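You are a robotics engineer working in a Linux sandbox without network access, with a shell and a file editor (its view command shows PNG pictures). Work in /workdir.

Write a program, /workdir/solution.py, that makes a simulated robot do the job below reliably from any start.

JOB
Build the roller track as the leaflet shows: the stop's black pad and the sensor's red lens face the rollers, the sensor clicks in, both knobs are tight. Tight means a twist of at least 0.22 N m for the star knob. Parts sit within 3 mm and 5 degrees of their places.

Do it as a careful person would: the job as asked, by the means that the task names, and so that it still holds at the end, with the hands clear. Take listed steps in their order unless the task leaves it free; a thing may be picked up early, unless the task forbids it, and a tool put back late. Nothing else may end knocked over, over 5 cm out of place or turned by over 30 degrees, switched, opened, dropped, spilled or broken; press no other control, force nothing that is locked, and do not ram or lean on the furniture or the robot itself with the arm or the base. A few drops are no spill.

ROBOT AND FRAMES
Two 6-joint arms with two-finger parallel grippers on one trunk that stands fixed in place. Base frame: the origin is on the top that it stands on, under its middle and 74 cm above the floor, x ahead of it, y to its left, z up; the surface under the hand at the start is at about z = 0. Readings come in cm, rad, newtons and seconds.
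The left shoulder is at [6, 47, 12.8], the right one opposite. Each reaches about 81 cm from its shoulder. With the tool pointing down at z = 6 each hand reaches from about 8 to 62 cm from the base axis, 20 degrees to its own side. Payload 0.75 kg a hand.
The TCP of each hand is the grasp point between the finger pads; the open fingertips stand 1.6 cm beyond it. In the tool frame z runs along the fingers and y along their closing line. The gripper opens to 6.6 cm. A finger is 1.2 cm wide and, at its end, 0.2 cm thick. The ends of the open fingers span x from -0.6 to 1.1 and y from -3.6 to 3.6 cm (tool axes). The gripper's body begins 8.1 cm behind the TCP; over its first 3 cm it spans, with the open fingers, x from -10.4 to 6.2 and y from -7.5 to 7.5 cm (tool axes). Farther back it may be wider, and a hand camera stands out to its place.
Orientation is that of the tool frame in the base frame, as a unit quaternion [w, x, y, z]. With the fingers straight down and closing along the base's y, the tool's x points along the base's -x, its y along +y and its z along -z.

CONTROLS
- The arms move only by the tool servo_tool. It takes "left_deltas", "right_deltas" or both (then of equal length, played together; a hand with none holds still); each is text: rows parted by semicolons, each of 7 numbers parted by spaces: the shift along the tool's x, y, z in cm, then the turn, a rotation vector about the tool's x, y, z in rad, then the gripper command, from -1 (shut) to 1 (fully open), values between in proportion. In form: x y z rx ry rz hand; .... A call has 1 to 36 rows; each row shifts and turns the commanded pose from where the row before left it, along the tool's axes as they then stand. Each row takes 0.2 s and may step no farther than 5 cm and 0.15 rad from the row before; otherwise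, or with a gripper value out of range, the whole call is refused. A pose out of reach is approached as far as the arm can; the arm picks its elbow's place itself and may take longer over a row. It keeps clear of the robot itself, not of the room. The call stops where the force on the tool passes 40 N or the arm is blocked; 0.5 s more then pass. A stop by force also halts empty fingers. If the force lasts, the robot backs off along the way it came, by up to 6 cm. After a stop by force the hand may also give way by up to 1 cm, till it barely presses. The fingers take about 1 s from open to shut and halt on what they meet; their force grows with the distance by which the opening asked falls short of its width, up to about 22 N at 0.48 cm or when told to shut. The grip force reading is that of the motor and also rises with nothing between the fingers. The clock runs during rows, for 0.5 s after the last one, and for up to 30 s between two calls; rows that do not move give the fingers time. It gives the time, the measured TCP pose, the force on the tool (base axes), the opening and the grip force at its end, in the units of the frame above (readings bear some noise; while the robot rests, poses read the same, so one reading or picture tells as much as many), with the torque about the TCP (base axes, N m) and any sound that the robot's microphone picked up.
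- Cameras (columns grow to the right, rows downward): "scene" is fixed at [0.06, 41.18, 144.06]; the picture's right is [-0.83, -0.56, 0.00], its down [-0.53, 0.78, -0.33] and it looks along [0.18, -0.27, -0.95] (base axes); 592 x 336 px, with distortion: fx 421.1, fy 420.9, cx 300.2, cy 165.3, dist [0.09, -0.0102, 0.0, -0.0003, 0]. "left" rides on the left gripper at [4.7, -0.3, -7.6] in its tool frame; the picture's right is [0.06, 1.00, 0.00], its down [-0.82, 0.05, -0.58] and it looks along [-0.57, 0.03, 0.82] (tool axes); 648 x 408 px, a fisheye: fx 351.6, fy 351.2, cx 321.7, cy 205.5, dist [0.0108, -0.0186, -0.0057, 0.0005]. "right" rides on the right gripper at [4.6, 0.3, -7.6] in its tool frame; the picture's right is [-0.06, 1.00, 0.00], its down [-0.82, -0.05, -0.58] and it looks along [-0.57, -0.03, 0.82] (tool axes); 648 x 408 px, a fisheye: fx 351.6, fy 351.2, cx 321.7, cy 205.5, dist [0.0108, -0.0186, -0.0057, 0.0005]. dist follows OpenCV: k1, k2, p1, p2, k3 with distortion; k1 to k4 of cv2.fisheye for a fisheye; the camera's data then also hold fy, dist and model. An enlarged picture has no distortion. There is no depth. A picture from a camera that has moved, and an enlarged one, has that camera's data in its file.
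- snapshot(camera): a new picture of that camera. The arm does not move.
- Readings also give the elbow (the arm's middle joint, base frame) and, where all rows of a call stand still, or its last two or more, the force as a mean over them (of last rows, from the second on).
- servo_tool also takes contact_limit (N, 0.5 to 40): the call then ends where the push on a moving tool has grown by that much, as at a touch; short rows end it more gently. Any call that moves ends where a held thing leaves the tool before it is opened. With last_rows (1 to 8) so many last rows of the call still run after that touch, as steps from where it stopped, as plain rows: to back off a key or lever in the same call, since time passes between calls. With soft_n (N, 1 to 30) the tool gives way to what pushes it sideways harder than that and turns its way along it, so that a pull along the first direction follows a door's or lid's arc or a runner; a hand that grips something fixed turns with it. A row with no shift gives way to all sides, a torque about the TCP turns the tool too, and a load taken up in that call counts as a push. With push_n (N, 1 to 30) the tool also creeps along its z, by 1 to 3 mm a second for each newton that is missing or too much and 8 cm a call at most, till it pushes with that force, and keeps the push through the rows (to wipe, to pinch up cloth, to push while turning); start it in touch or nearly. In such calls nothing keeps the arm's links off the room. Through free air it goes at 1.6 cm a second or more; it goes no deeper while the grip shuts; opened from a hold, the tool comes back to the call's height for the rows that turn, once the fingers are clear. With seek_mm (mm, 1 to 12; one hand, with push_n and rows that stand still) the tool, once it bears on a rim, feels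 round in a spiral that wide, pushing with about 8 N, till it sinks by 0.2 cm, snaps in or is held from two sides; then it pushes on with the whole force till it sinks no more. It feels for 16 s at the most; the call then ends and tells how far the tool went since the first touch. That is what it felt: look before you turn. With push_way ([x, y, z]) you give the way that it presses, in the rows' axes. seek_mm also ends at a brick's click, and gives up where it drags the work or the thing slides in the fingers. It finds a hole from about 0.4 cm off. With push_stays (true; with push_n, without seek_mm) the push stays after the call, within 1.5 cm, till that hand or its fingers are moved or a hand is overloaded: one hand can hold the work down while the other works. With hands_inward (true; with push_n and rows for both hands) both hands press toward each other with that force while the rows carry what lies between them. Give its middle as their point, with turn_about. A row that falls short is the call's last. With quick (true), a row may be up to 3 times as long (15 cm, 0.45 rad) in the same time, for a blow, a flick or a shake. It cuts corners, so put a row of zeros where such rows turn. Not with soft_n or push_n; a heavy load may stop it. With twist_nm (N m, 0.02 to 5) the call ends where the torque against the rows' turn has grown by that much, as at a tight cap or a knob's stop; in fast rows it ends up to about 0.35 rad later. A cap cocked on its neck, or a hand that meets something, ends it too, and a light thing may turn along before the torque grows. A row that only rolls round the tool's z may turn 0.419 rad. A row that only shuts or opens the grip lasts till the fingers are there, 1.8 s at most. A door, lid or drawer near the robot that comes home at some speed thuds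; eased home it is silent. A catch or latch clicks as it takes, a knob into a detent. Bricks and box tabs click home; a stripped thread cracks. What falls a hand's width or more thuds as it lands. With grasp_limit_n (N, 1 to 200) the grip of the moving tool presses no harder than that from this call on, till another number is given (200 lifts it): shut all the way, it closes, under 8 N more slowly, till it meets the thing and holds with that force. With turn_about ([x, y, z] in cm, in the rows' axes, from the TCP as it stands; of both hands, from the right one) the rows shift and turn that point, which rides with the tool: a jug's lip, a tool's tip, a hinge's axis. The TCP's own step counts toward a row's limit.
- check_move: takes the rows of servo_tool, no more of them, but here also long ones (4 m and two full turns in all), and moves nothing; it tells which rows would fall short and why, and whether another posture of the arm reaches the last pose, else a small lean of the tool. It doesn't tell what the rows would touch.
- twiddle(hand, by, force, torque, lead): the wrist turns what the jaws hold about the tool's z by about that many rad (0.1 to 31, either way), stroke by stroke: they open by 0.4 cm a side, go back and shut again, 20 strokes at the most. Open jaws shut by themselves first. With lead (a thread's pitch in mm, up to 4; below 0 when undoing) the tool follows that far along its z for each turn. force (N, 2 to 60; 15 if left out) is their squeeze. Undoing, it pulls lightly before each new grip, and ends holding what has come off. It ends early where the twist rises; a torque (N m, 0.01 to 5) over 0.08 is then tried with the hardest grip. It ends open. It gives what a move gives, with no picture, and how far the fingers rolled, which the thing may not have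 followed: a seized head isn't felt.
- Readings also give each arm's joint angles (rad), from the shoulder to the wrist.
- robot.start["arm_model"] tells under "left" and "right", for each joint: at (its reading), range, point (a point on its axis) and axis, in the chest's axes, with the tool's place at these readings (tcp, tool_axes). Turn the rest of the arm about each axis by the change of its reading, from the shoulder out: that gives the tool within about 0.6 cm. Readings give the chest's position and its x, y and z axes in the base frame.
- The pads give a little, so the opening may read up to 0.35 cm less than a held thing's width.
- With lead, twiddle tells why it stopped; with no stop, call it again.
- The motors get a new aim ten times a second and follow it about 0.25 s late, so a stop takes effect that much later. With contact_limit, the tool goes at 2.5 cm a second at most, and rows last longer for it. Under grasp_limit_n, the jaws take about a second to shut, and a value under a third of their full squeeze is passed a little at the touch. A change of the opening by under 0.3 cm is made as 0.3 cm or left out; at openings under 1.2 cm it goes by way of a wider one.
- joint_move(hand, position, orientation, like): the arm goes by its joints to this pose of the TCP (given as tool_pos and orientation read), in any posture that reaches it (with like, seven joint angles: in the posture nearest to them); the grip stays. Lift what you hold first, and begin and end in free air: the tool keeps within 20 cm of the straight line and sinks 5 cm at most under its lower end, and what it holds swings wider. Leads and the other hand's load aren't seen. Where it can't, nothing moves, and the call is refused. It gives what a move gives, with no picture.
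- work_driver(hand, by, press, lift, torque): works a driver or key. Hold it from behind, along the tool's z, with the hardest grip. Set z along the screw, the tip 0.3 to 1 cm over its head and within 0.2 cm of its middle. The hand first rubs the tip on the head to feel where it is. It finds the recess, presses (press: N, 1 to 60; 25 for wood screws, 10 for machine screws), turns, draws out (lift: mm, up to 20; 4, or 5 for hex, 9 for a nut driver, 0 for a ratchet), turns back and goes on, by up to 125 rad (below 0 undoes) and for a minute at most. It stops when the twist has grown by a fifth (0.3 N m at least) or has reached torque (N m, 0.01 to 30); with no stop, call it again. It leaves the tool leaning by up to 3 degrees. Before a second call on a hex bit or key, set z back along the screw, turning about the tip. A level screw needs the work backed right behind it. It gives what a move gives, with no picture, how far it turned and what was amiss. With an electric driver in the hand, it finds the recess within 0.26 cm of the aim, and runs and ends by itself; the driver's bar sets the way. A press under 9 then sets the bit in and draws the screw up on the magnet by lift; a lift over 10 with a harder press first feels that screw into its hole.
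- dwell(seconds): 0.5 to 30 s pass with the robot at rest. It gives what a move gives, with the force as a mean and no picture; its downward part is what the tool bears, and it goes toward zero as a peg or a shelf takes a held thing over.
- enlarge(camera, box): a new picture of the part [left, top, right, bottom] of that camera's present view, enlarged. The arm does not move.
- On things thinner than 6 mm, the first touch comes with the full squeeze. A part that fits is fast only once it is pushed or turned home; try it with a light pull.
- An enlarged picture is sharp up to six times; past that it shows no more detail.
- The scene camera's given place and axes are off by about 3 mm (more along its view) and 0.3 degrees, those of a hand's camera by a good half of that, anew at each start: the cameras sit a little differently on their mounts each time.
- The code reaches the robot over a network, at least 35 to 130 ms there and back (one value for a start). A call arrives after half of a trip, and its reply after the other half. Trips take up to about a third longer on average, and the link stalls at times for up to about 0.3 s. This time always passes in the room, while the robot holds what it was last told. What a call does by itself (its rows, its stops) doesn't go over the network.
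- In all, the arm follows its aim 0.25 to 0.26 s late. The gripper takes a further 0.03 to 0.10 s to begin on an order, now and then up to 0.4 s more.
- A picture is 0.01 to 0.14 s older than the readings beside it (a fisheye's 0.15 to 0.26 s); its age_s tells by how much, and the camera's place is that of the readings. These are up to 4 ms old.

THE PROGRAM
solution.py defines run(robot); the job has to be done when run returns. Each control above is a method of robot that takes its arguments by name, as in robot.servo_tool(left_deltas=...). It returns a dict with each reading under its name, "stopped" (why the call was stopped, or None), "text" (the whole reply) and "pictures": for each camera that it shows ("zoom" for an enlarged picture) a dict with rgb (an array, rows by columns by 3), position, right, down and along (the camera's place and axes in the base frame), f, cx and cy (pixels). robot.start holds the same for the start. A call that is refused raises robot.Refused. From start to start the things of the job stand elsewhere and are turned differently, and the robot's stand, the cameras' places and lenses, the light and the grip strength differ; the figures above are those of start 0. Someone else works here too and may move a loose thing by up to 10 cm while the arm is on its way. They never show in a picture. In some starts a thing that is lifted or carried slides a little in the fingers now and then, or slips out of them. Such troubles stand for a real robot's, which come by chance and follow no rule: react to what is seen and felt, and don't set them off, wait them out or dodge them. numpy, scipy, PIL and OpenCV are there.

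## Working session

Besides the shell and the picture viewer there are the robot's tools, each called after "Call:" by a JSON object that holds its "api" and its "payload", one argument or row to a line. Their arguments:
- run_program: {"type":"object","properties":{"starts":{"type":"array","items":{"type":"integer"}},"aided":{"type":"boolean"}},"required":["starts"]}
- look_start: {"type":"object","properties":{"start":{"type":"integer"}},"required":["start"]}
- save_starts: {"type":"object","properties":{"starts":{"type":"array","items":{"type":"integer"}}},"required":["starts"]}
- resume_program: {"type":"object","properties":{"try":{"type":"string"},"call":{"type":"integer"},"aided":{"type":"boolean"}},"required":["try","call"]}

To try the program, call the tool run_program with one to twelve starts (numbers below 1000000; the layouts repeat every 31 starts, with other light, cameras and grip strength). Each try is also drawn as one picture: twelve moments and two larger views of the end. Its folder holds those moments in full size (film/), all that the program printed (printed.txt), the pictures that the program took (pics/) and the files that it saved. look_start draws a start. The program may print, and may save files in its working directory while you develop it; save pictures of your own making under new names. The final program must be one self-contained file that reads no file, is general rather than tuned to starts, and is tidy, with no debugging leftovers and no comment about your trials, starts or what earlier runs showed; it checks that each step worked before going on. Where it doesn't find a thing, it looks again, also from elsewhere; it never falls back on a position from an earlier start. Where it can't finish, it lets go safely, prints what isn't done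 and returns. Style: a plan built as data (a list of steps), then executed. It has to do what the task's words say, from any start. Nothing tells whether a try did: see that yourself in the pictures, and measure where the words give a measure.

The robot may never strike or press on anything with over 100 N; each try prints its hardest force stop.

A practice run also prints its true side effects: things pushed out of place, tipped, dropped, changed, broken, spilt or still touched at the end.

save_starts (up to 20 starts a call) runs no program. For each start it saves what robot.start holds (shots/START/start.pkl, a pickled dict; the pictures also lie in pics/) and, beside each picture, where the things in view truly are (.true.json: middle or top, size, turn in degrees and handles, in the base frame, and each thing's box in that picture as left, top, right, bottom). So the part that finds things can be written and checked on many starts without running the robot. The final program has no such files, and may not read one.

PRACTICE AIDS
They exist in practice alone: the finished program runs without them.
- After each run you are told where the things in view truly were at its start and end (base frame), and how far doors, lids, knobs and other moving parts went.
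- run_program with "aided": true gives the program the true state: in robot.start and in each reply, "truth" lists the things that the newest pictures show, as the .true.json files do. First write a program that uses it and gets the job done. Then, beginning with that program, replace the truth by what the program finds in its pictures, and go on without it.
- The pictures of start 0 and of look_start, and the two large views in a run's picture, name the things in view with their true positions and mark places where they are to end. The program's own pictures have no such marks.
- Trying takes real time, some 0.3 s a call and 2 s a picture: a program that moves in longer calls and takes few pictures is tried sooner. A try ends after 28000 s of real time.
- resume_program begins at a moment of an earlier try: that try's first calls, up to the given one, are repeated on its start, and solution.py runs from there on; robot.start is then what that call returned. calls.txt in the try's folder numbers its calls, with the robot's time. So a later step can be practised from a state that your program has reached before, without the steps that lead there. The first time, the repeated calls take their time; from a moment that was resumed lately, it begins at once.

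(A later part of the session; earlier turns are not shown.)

```bash
cd /workdir; cat src/e_arm.py; cat src/b_parts.py
```

```text
# --------------------------------------------------------------------------------------
# The arms
# --------------------------------------------------------------------------------------

SIDES = {"left": 1, "right": -1}
LOWEST = np.array([-1.2, -0.6, 0.3, -2.0, 0.3, -2.9])       # the joints' range that is used
HIGHEST = np.array([1.75, 1.19, 2.75, 2.0, 2.12, 2.9])
STRETCH = 60.25                                             # from the shoulder to the wrist, at most
BEND = np.r_[np.full(3, 0.06), np.full(3, 0.12 * DEG)]      # what the joints' offsets leave unexplained
STIFFNESS = 100.0 * np.array([80, 330, 200, 33, 100, 8])    # of the joints, in N cm for each rad
DOWN = np.diag([-1.0, 1.0, -1.0])


def shoulder(side):
    return np.array([6, 47 * side, 12.8])


def links(side, q):
    """The poses of the upper arm, the forearm and the tool."""
    upper = pose(shoulder(side), rot_z(-side * q[0]) @ rot_y(q[1]))
    fore = upper @ pose((6, 0, 30), rot_y(q[2]))
    hand = fore @ pose((0, 0, 30), rot_z(-side * q[3]) @ rot_y(q[4]) @ rot_z(-side * q[5]))
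    return upper, fore, hand @ pose((0, 0, 20))


def forward(side, q):
    return links(side, q)[2]


def jacobian(side, q):
    T = forward(side, q)
    return np.array([difference(T, forward(side, q + d)) * 1e4 for d in np.eye(6) * 1e-4]).T


def wrist(side, T):
    """Where the wrist is, seen from the shoulder, for one or many poses of the tool."""
    return T[..., :3, 3] - 20 * T[..., :3, 2] - shoulder(side)


def joints(side, T):
    """The joint angles for one or many poses of the tool; out of reach, the elbow is straight."""
    w, upper, kink = wrist(side, T), np.hypot(6, 30), np.arctan2(6, 30)
    bend = np.arccos(np.clip(((w ** 2).sum(-1) - upper ** 2 - 900) / (60 * upper), -1, 1))
    swing = np.arctan2(w[..., 1], w[..., 0])
    lean = (np.arctan2(np.hypot(w[..., 0], w[..., 1]), w[..., 2])
            - np.arctan2(30 * np.sin(bend), upper + 30 * np.cos(bend)) - kink)
    (s, c), (sp, cp) = ((np.sin(a), np.cos(a)) for a in (swing, lean + bend + kink))
    to_forearm = np.stack([c * cp, s * cp, -sp, -s, c, 0 * c, c * sp, s * sp, cp], -1).reshape(T.shape[:-2] + (3, 3))
    M = to_forearm @ T[..., :3, :3]
    return np.stack([-side * swing, lean, bend + kink, -side * np.arctan2(M[..., 1, 2], M[..., 0, 2]),
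                     np.arccos(np.clip(M[..., 2, 2], -1, 1)), -side * np.arctan2(M[..., 2, 1], -M[..., 2, 0])], -1)


def text(rows):
    return ";".join(" ".join(f"{value:.5f}" for value in row) for row in rows)


class Arm:
    """An arm with its hand and camera. Poses and joint angles are true ones unless called read."""

    found = True

    def __init__(self, name, belief, call, start):
        self.name, self.side, self.belief, self.call = name, SIDES[name], belief, call
        self.offsets, self.bend = np.zeros(6), np.zeros(6)
        self.offset_span = belief.add(self, "offsets", np.array([1.8, 0.9, 0.9, 3.2, 3.2, 3.2]) * DEG)
        self.bend_span = belief.add(self, "bend", BEND)
        # A joint comes to rest short of its command by its sag, and by its friction in the way it moved.
        self.sag = np.array([0.04, -0.57, 0.2, 0.07, -0.15, -0.22]) * DEG
        self.friction = np.array([0.3, 0.83, 0.25, 0.17, 0.15, 0.37]) * DEG
        self.read, self.held, self.grasp, self.opening = None, None, None, WIDE
        self.update(start)
        self.aim, self.aim_known = self.read, False
        self.camera = Camera(belief, name, start["pictures"][name], self)

    def update(self, reply):
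        """Takes in new readings."""
        q = np.delete(reply[self.name + "_joint angles"], 2)
        miss = np.array(reply[self.name + "_tool_pos"]) - forward(self.side, q)[:3, 3]
        q += np.linalg.pinv(forward(self.side, q)[:3, :3] @ jacobian(self.side, q)[:3], 0.05) @ miss
        if self.read is not None:
            keep = np.exp(-np.linalg.norm(q - self.read) / 1.5)
            self.belief.fade(self.bend_span, keep, np.diag((1 - keep ** 2) * BEND ** 2))
            self.bend = self.bend * keep
        self.read, self.gap = q, reply[self.name + "_finger_gap"]
        self.force, self.torque = (np.array(reply[self.name + key]) for key in ("_wrist_force", "_ft_torque"))

    # What follows from the readings

    @property
    def q(self):
        return self.read + self.offsets

    @property
    def pose(self):
        return forward(self.side, self.q) @ nudge(self.bend)

    def slopes(self):
        return jacobian(self.side, self.q) @ self.belief.rows(self.offset_span) + self.belief.rows(self.bend_span)

    def joints(self, tools):
        return joints(self.side, tools @ inverse(nudge(self.bend)))

    def bodies(self):
        upper, fore, tool = links(self.side, self.q)
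        return ([(LINK, upper), (LINK, upper @ pose((5, 0, 0))), (LINK, fore), (HAND, tool)]
                + [(shape, tool @ T) for shape, T in fingers(self.gap)])

    def balls(self, tools):
        """The middles of balls that cover the elbow and the forearm, for many poses of the tool."""
        q = self.joints(tools)
        out = np.c_[np.cos(q[:, 0]), -self.side * np.sin(q[:, 0]), np.zeros(len(q))]
        s, c = np.sin(q[:, 1:2]), np.cos(q[:, 1:2])
        back, elbow = ((29 * s + x * c) * out + (29 * c - x * s) * UP for x in (0, 6))
        forearm = [elbow + share * (wrist(self.side, tools) - elbow) for share in (0, 0.2, 0.4, 0.6, 0.8)]
        return shoulder(self.side) + np.stack([back] + forearm, 1)

    def strain(self, tools):
        """How awkward poses of the tool are; infinite where the arm does not get there."""
        q, stretch = self.joints(tools), np.linalg.norm(wrist(self.side, tools), axis=-1)
        read, tilt = q - self.offsets, np.arccos(np.clip(-tools[..., 2, 2], -1, 1))
        excesses = [tilt / 0.35, (stretch - 56.5) / 2, -q[..., 1] / 0.2, np.abs(q[..., 3]) / 0.7,
                    (read[..., 4] - 1.9) / 0.15, (0.7 - read[..., 4]) / 0.15, (np.abs(read[..., 5]) - 2.2) / 0.4]
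        cost = (np.maximum(excesses, 0) ** 2).sum(axis=0)
        return np.where((read > LOWEST).all(-1) & (read < HIGHEST).all(-1) & (stretch < STRETCH), cost, np.inf)

    def within_reach(self, tool, stretch=STRETCH - 0.2):
        """The pose, drawn level toward the shoulder as far as the arm needs it."""
        w = wrist(self.side, tool)
        excess = np.hypot(*w[:2]) - np.sqrt(max(stretch ** 2 - w[2] ** 2, 100))
        return shifted(tool, -max(excess, 0) * unit(w * [1, 1, 0]))

    # Moving

    def servo(self, rows, **options):
        reply = self.call("servo_tool", **{self.name + "_deltas": text(rows)}, **options)
        reply["cut short"] = reply["stopped"] or "out of reach" in reply["text"] and "out of reach"
        if reply["cut short"] or "push_n" in options:
            # After a stop, or a motion that the robot steered by itself, the command can only be guessed.
            self.aim, self.aim_known = self.read + self.sag, False
        return reply

    def command(self, aims, **options):
        """Commands one set of read joint angles after another: in one row each, where that is not too long."""
        rows = []
        for a, b in zip([self.aim] + aims, aims):
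            lengths = np.linalg.norm(difference(forward(self.side, a), forward(self.side, b)).reshape(2, 3), axis=1)
            count = int((lengths / (4.5, 0.145 if np.abs(b - a)[:5].max() > 1e-9 else 0.4)).max()) + 1
            rows += list(np.linspace(a, b, count + 1)[1:])
        for start in range(0, len(rows), 36):
            tools = [forward(self.side, q) for q in [self.aim] + rows[start:start + 36]]
            reply = self.servo([np.r_[difference(A, B), self.grip] for A, B in zip(tools, tools[1:])], **options)
            if reply["cut short"]:
                break
            self.aim = rows[start:start + 36][-1]
        return reply

    def feel_for_hole(self, force, width):
        """Pushes straight down and feels round in a spiral so many mm wide."""
        way = (-self.pose[2, :3]).round(4).tolist()
        self.servo([np.r_[np.zeros(6), self.grip]] * 2, push_n=force, push_way=way, seek_mm=width)

    def bear_down(self, force, aside):
        """Adds about so much to the fingertips' push and shifts them aside.

        The joints' give is allowed for, so that the push goes straight down.
        """
        push, J = -force * self.pose[2, :3], jacobian(self.side, self.read)
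        step = J.T @ np.r_[push, np.cross((0, 0, TIP), push)] / STIFFNESS
        step += np.linalg.solve(J, np.r_[aside @ self.pose[:3, :3], 0, 0, 0])
        return self.command([self.aim + share * step for share in (0.5, 1, 1)])

    def take_aim(self):
        """Gives the arm its present pose as a command, so that what it aims at is known again."""
        tool = forward(self.side, self.read)
        self.aim, self.aim_known = self.read, True
        with contextlib.suppress(Setback):
            self.call("joint_move", hand=self.name, position=tool[:3, 3].tolist(),
                      orientation=np.roll(Rotation.from_matrix(tool[:3, :3]).as_quat(), 1).tolist(),
                      like=np.insert(self.read, 2, 0).tolist())

    @property
    def grip(self):
        return 2 * self.opening / WIDE - 1

    def set_opening(self, opening):
        if opening != self.opening:
            self.opening = opening
            self.servo([np.r_[np.zeros(6), self.grip]] * 2)

    def follow(self, path, free=True, **options):
        """Moves through joint angles, with the commands ahead of them by each joint's lag.

        In free air, what the joints then lack refines their lags, and a stop is a setback.
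        """
        DEV.slip(self, path, free)  #D
        slack, last, way, run, aims = self.aim - self.read, self.read, np.zeros(6), np.zeros(6), []
        for q in np.array(path) - self.offsets:
            step = q - last
            run, way = np.where(step * way > 0, run, 0) + np.abs(step), np.where(step != 0, np.sign(step), way)
            slack = slack + np.minimum(np.abs(step) / (0.04 * DEG), 1) * (self.sag + way * self.friction - slack)
            aims.append(q + slack)
            last = q
        reply = self.command(aims, **options)
        DEV.moved(self, last, way, run, free, reply)  #D
        if self.held and self.gap < 0.5:
            raise Setback(f"the {self.held.kind.name} has slipped out")
        if free and reply["cut short"]:
            raise Setback(f"the {self.name} arm was stopped: {reply['cut short']}")
        if free and self.aim_known:
            lack = np.clip(last - self.read, -0.6 * DEG, 0.6 * DEG) * (run > 0.1 * DEG)
            self.sag = self.sag + 0.45 * lack
            self.friction = np.maximum(self.friction + 0.12 * way * lack, 0)
        return reply

    def leg(self, start, goal):
        """Joint angles from one pose to another: along a straight line if that is short, else by the joints."""
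        way, a, b = difference(start, goal), self.joints(start), self.joints(goal)
        shares = np.linspace(0, 1, int(np.abs((b - a) * (40, 40, 30, 15, 15, 10)).max()) + 5)
        if np.linalg.norm(way[:3]) < 20 and np.abs(b - a)[3:].max() < 0.6:
            return self.joints(np.array([start @ nudge(way * share) for share in shares]))
        return a + np.outer(shares, b - a)

    def swing(self, legs):
        """Moves along the legs, gently off and on in each."""
        path = []
        for leg in legs:
            tools = [forward(self.side, q) for q in leg]
            steps = np.array([difference(A, B) for A, B in zip(tools, tools[1:])]).reshape(-1, 2, 3)
            gone = np.r_[0, np.cumsum((np.linalg.norm(steps, axis=2) / (3.2, 0.11)).max(axis=1) + 1e-6)]
            pieces = int(1.5 * gone[-1] / 32) + 1
            for k in range(pieces):
                marks = gone[-1] * (k + eased(int(1.5 * gone[-1] / pieces) + 3)) / pieces
                if len(path) + len(marks) > 36:
                    self.follow(path)
                    path = []
                path += list(np.array([np.interp(marks, gone, angles) for angles in leg.T]).T)
        self.follow(path)

    def line(self, tool, step=0.8, free=True):
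        """Moves straight, by about `step` a row."""
        start = self.pose
        way = difference(start, tool)
        count = min(int(max(np.linalg.norm(way[:3]) / step, np.linalg.norm(way[3:]) / 0.04)) + 2, 36)
        return self.follow([self.joints(start @ nudge(way * share)) for share in eased(count)], free)

    def roll(self, angle, step=0.14, **options):
        """Turns the hand about its axis, and returns how far it got; whatever push there is stays."""
        start, angles = self.q, np.linspace(0, angle, int(abs(angle) / step) + 2)[1:]
        self.follow(start - np.outer(angles, np.eye(6)[5] * self.side), free=False, **options)
        return self.side * (start - self.q)[5]

    def settle(self, tool, points, tolerance, tries=6):
        """Corrects the pose till the points, given in the tool's axes, are where they belong."""
        def miss(T):
            return np.linalg.norm((apply(T, points) - apply(tool, points)) * (1, 1, 0.4), axis=1).max()

        choices = np.array(list(itertools.product((0, 1), repeat=6)))[1:]
        for _ in range(tries):
            if miss(self.pose) < tolerance:
                break
            lack = self.joints(tool) - self.q
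            targets = self.q + choices * lack
            merits = [miss(forward(self.side, q) @ nudge(self.bend)) for q in targets] + 0.012 * choices.sum(1)
            target = targets[merits.argmin()]
            self.follow(list(np.linspace(self.q, target, int(np.abs(target - self.q).sum() / 0.08) + 2)[1:]) + [target])
        DEV.log("settled %.2f" % miss(self.pose))  #D


def eased(count):
    shares = np.arange(1, count + 1) / count
    return shares ** 2 * (3 - 2 * shares)


# --------------------------------------------------------------------------------------
# The parts of the kit, the bench and the gripper
# --------------------------------------------------------------------------------------

HALF_TURN = flat(0, 0, np.pi)
TIP = 1.58          # from the TCP to the fingertips
PAD_X = 0.3         # the middle of the pads, along the tool's x
WIDE = 6.6          # the opening of the open gripper
SIDE_Y, SIDE_TOP = 11.39, 4.1
SLOTS = 4.6 * (np.arange(6) - 2.5)
CRADLE_BEDS = [pose((x, 0, 2.2)) for x in (-5.6, 0, 5.6)]


class Kind:
    """What is known of a sort of thing.

    `tint` is its first solid's colour against the bench's, as logarithms: red over green, blue
    over green, and green. `rests` are the ways it can lie on the bench, the usual one first, and
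    `yaws` the headings, in degrees, at which it is looked for. `stands` are the ways it may be set
    down. `twins` are turns that leave it the same, `mix_ups` turns after which it only looks much
    the same. `passes` are grasps in which it is handed to the other hand once it has fallen over.
    A thing that may lie turned any way about an axis has that as `spin`.

    Its `skin` is a few points on its edges, its `core` a few well inside it, and its `marks` are
    the points that tell whether it lies in its place.
    """

    def __init__(self, name, solids, tint=None, rests=(pose(),), yaws=range(0, 180, 3), stands=(), twins=(pose(),),
                 mix_ups=(), grasps=(), passes=(), spin=None, **sampling):
        self.name, self.shape, self.tint = name, Shape(solids, **sampling), tint
        self.rests, self.yaws, self.stands = rests, yaws, stands or all_ways(rests[:1], 15)
        self.twins, self.mix_ups, self.grasps, self.passes = twins, list(mix_ups), list(grasps), passes
        self.skin = spread_out(self.shape.at, int(30 + 6 * min(self.shape.radius, 15)))
        self.marks = self.shape.centre + np.outer((-1, 1), self.shape.half * spin) if spin else self.skin
        half = solids[0].half * np.where(solids[0].half > 0.7 * solids[0].half.max(), 0.7, 0.4)
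        self.core = solids[0].centre + np.vstack([box(*[(-h, h) for h in half * share]) for share in (0.2, 0.6, 1)])


class Grasp:
    """A pose of the tool in a thing's axes, with the width between the fingers.

    A grasp that is askew only serves to fetch a thing from a place that is hard to reach.
    """

    def __init__(self, place, width, cost, askew=False):
        self.pose, self.width, self.cost, self.askew = place, width, cost, askew


def all_ways(rests, degrees):
    """The resting poses, turned to all headings in such steps."""
    return [flat(0, 0, yaw * DEG) @ rest for rest in rests for yaw in range(0, 360, degrees)]


def resting(solids, rotation):
    """The pose in which the solids, turned so, touch the bench with their middle over the origin."""
    points = np.vstack([solid.points for solid in solids]) @ rotation.T
    return pose(np.r_[-(points.max(0) + points.min(0))[:2] / 2, -points[:, 2].min()], rotation)


def grasps(point, closing, approach, pitches, width, beyond, cost=0.0, pad=PAD_X):
    """Grasps over a point, both ways round, with the fingertips `beyond` it."""
    for pitch, sign in itertools.product(pitches, (1, -1)):
        y, z = sign * np.array(closing, float), turn(np.multiply(closing, pitch * DEG)) @ approach
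        R = np.c_[np.cross(y, z), y, z]
        yield Grasp(pose(point - R @ (pad, 0, TIP - beyond), R), width, cost)


def askew(holds, degrees):
    """The grasps, drawn back a little and leaning to either side about their fingertips."""
    for grasp, sign in itertools.product(holds, (1, -1)):
        place = grasp.pose @ pose((0, 0, TIP - 0.47), rot_x(sign * degrees * DEG)) @ pose((0, 0, -TIP))
        yield Grasp(place, grasp.width + 0.15, grasp.cost + 2, askew=True)


def comb(ends, ys, foot, top, slots, looks):
    """A wall with chamfered slots, each given by its middle, half width and floor."""
    solids, start, lead = [], ends[0], 0
    for middle, half, floor in slots + [(ends[1], 0, None)]:
        end, trail = middle - half, 0.17 if floor else 0
        solids.append(Solid(prism([(start, foot), (end, foot), (end, top - trail), (end - trail, top),
                                   (start + lead, top), (start, top - lead)], ys), looks))
        if floor:
            solids.append(Solid(box((end, middle + half), ys, (foot, floor)), looks))
        start, lead = middle + half, trail
    return solids


def frame_kind():
    """Its origin lies between the studs; x runs to the stop's slot, y to the socket's side."""
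    solids = [Solid(box((s * 9.55, s * 13.46), (-10.39, 10.39), (0.3, 1.24)), "top") for s in (1, -1)]
    solids.append(Solid(box((12.16, 15.24), (12.95, 15.24), (0.12, 3.38)), "dark"))
    slots = [(x, 0.46, 3.0) for x in SLOTS] + [(16.3, 0.77, 2.6)]
    for y in (SIDE_Y, -SIDE_Y):
        solids += comb((-13.98, 18.48), (y - 1, y + 1), 0.1, SIDE_TOP, slots, "top")
        solids.append(Solid(lathe([(SIDE_TOP, 0.39), (6.12, 0.39), (6.42, 0.31)], 2, (0, y, 0), 16), "any"))
        for x in (-9.2, 9.2):
            solids.append(Solid(lathe([(SIDE_TOP, 0.3), (5.03, 0.3), (5.31, 0.18)], 2, (x, y, 0), 16), "any"))
    return Kind("frame", solids, (0.25, 0, 0.5), mix_ups=[HALF_TURN])


def cradle_kind():
    solids = [Solid(box((-8.2, 8.2), (-12.2, 12.2), (0, 0.5)), "wood")]
    for y in (11.4, -11.4):
        solids += comb((-8.2, 8.2), (y - 0.8, y + 0.8), 0.5, 2.6, [(x, 0.55, 1.8) for x in (-5.6, 0, 5.6)], "wood")
    return Kind("cradle", solids, (0.44, -0.29, -0.2), twins=[pose(), HALF_TURN])


def roller_kind(name, tint):
    solids = [Solid(lathe([(-10.32, 0.95), (-10.05, 1.15), (10.05, 1.15), (10.32, 0.95)], 1, sides=32), "any"),
              Solid(lathe([(-11.8, 0.4), (11.8, 0.4)], 1, sides=16), "any")]
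    spins = np.arange(-60, 61, 10) * DEG
    holds = [g for R in map(rot_y, spins[3:-3])
             for g in grasps((0, 0, 0), R[:, 0], -R[:, 2], range(-30, 31, 10), 2.3, 0.8)]
    twins = [T @ pose(rotation=rot_y(a)) for T in (pose(), HALF_TURN) for a in spins]
    return Kind(name, solids, tint, [pose((0, 0, 1.15))], twins=twins, grasps=holds, spin=(0, 1, 0))


def stop_kind():
    """Its pad is on the side of -x."""
    solids = [Solid(box((-0.69, 0.69), (-12.4, 12.4), (1.15, 5)), "red"),
              Solid(box((-0.69, 0.69), (-10.32, 10.32), (0, 1.15)), "red"),
              Solid(box((-1, -0.69), (-9, 9), (3.2, 4.7)), "dark")]
    holds = grasps((-0.15, 0, 4.0), (1, 0, 0), -UP, range(-40, 41, 10), 1.7, 0.7)
    passes = [g for y in (4, -4) for x in (1, -1) for g in grasps((0, y, 2.5), UP, (x, 0, 0), (-20, 0, 20), 5.0, 0.35)]
    rests = [pose()] + all_ways([resting(solids, rot_y(np.pi / 2))], 180)
    return Kind("end stop", solids, (1.1, -0.1, -0.95), rests, mix_ups=[HALF_TURN], grasps=holds, passes=passes)


def sensor_kind():
    """Its lens looks along -y, its cable stub along +y."""
    solids = [Solid(box((-1.09, 1.09), (-0.68, 0.68), (0, 4.2)), "blue"),
              Solid(lathe([(0.68, 0.4), (1.32, 0.4)], 1, (0, 0, 3.27), 16), "any"),
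              Solid(box((-0.8, 0.8), (-0.71, -0.68), (2.1, 3.6)), "red")]
    rests = [resting(solids, R) for R in (rot_x(np.pi / 2), np.eye(3), rot_x(-80 * DEG), rot_x(np.pi),
                                          rot_y(np.pi / 2), rot_y(-np.pi / 2))]
    holds = list(grasps((0, 0, 3.3), (1, 0, 0), -UP, (-20, -10, 0, 10, 20), 2.2, 0.5))
    holds += grasps((0, 0.15, 3.0), (1, 0, 0), -UP, (-42, -48), 2.2, 0.3)
    holds += grasps((0, 0.1, 2.2), (1, 0, 0), -UP, (-70, -90, -110), 2.2, 0.45)
    # The rest serve a sensor that lies far out or has fallen over.
    holds += grasps((0, 0.1, 2.1), UP, (0, -1, 0), (-40, -20, 20, 40), 4.2, 0.35, 2)
    holds += grasps((0, 0.15, 1.2), (1, 0, 0), -UP, (-135, -170, 170), 2.2, 0.3, 2)
    holds += grasps((0, -0.1, 3.0), (1, 0, 0), -UP, (30, 42, 60, 80, 100), 2.2, 0.4, 2)
    holds += [g for x in (1, -1) for g in grasps((0.3 * x, 0, 1.2), (0, x, 0), -UP, (45, 75, 105), 1.4, 0.4, 2)]
    half_turns = [pose((0, 0, 2.1), turn(np.pi * axis)) @ pose((0, 0, -2.1)) for axis in np.eye(3)]
    return Kind("sensor", solids, (-0.22, 0.52, -0.25), rests, range(0, 180, 15), all_ways(rests[:2], 20),
                mix_ups=half_turns, grasps=holds, spacing=0.12)


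def guide_kind():
    solids = [Solid(box((-12.8, 12.8), (-1, 1), (0, 1.57)), "yellow")]
    for x, r in ((-9.2, 0.365), (0, 0.465), (9.2, 0.365)):
        solids.append(Solid(lathe([(0, r), (1.57, r)], 2, (x, 0, 0), 16), "top", hole=True))
    holds = [g for x in (0, -4.6, 4.6)
             for g in grasps((x, 0, 0.9), (0, 1, 0), -UP, range(-40, 41, 10), 2.0, 0.55, abs(x) / 2)]
    holds += askew([g for x in (-3, 3) for g in grasps((x, 0, 0.9), (0, 1, 0), -UP, (-30, 0, 30), 2.0, 0.55)], 20)
    passes = [g for x in (4, -4) for y in (1, -1) for g in grasps((x, 0, 0.8), UP, (0, y, 0), (-20, 0, 20), 1.6, 0.3)]
    return Kind("guide rail", solids, (0.36, -0.95, 0.4), [pose(), resting(solids, rot_x(np.pi / 2))],
                twins=[pose(), HALF_TURN], grasps=holds, passes=passes)


def knob_kind():
    """It is held between its lobes, or by their tips when it has to be turned over."""
    solids = [Solid(lathe([(1.1, 1.55), (2.5, 1.55)]), "black"), Solid(lathe([(0, 1.0), (1.1, 1.0)]), "black")]
    sixths = [rot_z(k * np.pi / 3) for k in range(6)]
    solids += [Solid(lathe([(1.1, 0.64), (2.5, 0.64)], 2, 1.15 * R[:, 0], 16), "black") for R in sixths]
    holds = [g for R in sixths[:3] for g in grasps((0, 0, 1.8), R[:, 1], -UP, (0,), 3.25, 0.7, pad=0)]
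    holds += [g for R in sixths[:3] for g in grasps((0, 0, 1.8), R[:, 1], -UP, (-45, -30, -15, 15, 30, 45), 3.25, 0.6)]
    holds += [g for R in sixths for g in grasps((0, 0, 1.6), R[:, 0], -UP, (42, 48, 90, 135, 170), 3.55, 0.35, 2)]
    rests = [pose(), resting(solids, rot_x(np.pi))] + all_ways([resting(solids, rot_x(a * DEG)) for a in (90, 60)], 60)
    stands = [pose()] + all_ways([resting(solids, rot_x(np.pi / 2) @ R) for R in sixths], 30)
    return Kind("star knob", solids, (0.27, 0, -0.55), rests, range(0, 60, 20), stands, all_ways([pose()], 30),
                [flat(0, 0, 20 * DEG), flat(0, 0, -20 * DEG)], holds, spin=(0, 0, 1), spacing=0.15)


def leaflet_kind():
    """The sheet on its stand, which leans back along +x."""
    solids = [Solid(prism([(-9.6, 0.3), (-9.4, 0.2), (5.55, 26.4), (5.35, 26.5)], (-21, 21)), "paper")]
    for k in range(1, 9):
        solids.append(Solid(prism([(-9.2 + 1.66 * k, 0), (-9.2 + 1.66 * k, 2.9 * k), (9.6, 0)], (-19, 19))))
    return Kind("leaflet", solids, yaws=range(-16, 17, 2), spacing=1.0)


def bench_kind():
    """The corner between the pegboard ahead and the wall on the right."""
    solids = [Solid(box((-60, 0), (0, 45), (-0.01, 0)), "bench"),
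              Solid(box((0.4, 3), (0, 140), (0, 60))), Solid(box((-130, 3), (-7, -4), (0, 100)))]
    return Kind("bench", solids, yaws=range(-8, 9), spacing=1.5,
                real=lambda points: np.abs(points[:, :2]).min(axis=1) < 0.01)


FRAME, CRADLE, LEAFLET, BENCH = frame_kind(), cradle_kind(), leaflet_kind(), bench_kind()
STEEL, BRAKE = roller_kind("steel roller", (0.25, 0, 0.3)), roller_kind("brake roller", (0.26, 0, -0.75))
ROLLERS = (STEEL, BRAKE)
STOP, SENSOR, GUIDE, KNOB = stop_kind(), sensor_kind(), guide_kind(), knob_kind()


def finger_shape(sign):
    """A finger, its pad in the plane y = 0, on the side of y that `sign` gives."""
    blade = [(0.91, 0, TIP), (0.91, 0.17, TIP), (-0.07, 0, 1.54), (-0.07, 0.16, 1.54),
             (-3.2, 0.86, -7), (2.59, 3.94, -7), (2.59, 0.96, -7), (-3.2, 2.5, -7)]
    root = np.vstack([lathe([(0.35, 1.15), (5.5, 1.15)], 1, (1.6, 0, -5.1), 12),
                      box((-2.5, 2.5), (0.55, 5.5), (-6, -8))])
    return Shape([Solid(np.multiply(blade, (1, sign, 1)), "dark"), Solid(root * (1, sign, 1))])


FINGERS = {sign: finger_shape(sign) for sign in (-1, 1)}
HAND = Shape([Solid(box((-4, 6.2), (-7.5, 7.5), (-13, -8.1))), Solid(box((-10.4, -4), (-3.2, 3.2), (-14, -8.1))),
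              Solid(box((-5, 5), (-4.5, 4.5), (-24, -13)))])
LINK = Shape([Solid(box((-4.5, 4.5), (-4.5, 4.5), (-3, 35)))])
TRUNK = Shape([Solid(lathe([(0, 5.5), (5, 5.5)], sides=12)), Solid(lathe([(0, 4.8), (8, 4.8), (13, 3)], sides=12)),
               Solid(np.vstack([lathe([(z, 2.3)], 2, (x, 0, 0), 12) for x, z in ((0, 11), (-17, 62))])),
               Solid(box((-19, -6), (-6, 6), (62, 77)))]
              + [Solid(lathe([(0, r), (h, r)], 2, (6, y, 0), 16)) for y in (47, -47) for r, h in ((11, 3), (9.7, 18))])
TOP = Shape([Solid(box((-100, 200), (-200, 200), (-10, 0)))])
BENCH_FRONT = Shape([Solid(box((-20, 5), (-200, 200), (0, 5)))])       # nothing is set down there
MOUNTS = {"left": pose((4.69, -0.29, -7.69), turn(np.array([-28.06, -26.41, 83.63]) * DEG)),
          "right": pose((4.61, 0.29, -7.54), turn(np.array([-26.88, -28.48, 90.22]) * DEG))}


def fingers(gap):
    return [(shape, pose((0, sign * gap / 2, 0))) for sign, shape in FINGERS.items()]


def hand_balls(gap):
    """Balls that cover the hand: their middles in the tool's axes, and their radii."""
    blade = FINGERS[1].solids[0].points
    tips, roots = blade[[0, 1, 2, 3]], blade[[6, 5, 4, 7]]
    shares = (0, 0.05, 0.1, 0.16, 0.23, 0.3, 0.4, 0.5, 0.65, 0.8)
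    rims = np.vstack([tips + share * (roots - tips) for share in shares])
    finger = np.vstack([rims, (rims[1::4] + rims[3::4]) / 2, box((0.5, 2.7), (1, 3, 5), (-4.2,))]) + (0, gap / 2, 0)
    body = np.vstack([box(np.linspace(-3, 5.2, 5), np.linspace(-6.5, 6.5, 7), (-9,)),
                      box((-5, -7, -9.4), (-2.2, 0, 2.2), (-9,)), box((-9.4,), (-2.2, 2.2), (-13,)),
                      box((-3, 5.2), (-6.5, 6.5), (-12,)), box((5, 7.5), (-1.5, 1.5), (-8,))])
    balls = [(finger, 0), (finger * (1, -1, 1), 0), (body, 1.1), (box((0,), (0,), (-16, -20, -24)), 5.5)]
    return np.vstack([p for p, _ in balls]), np.concatenate([np.full(len(p), r) for p, r in balls])
```

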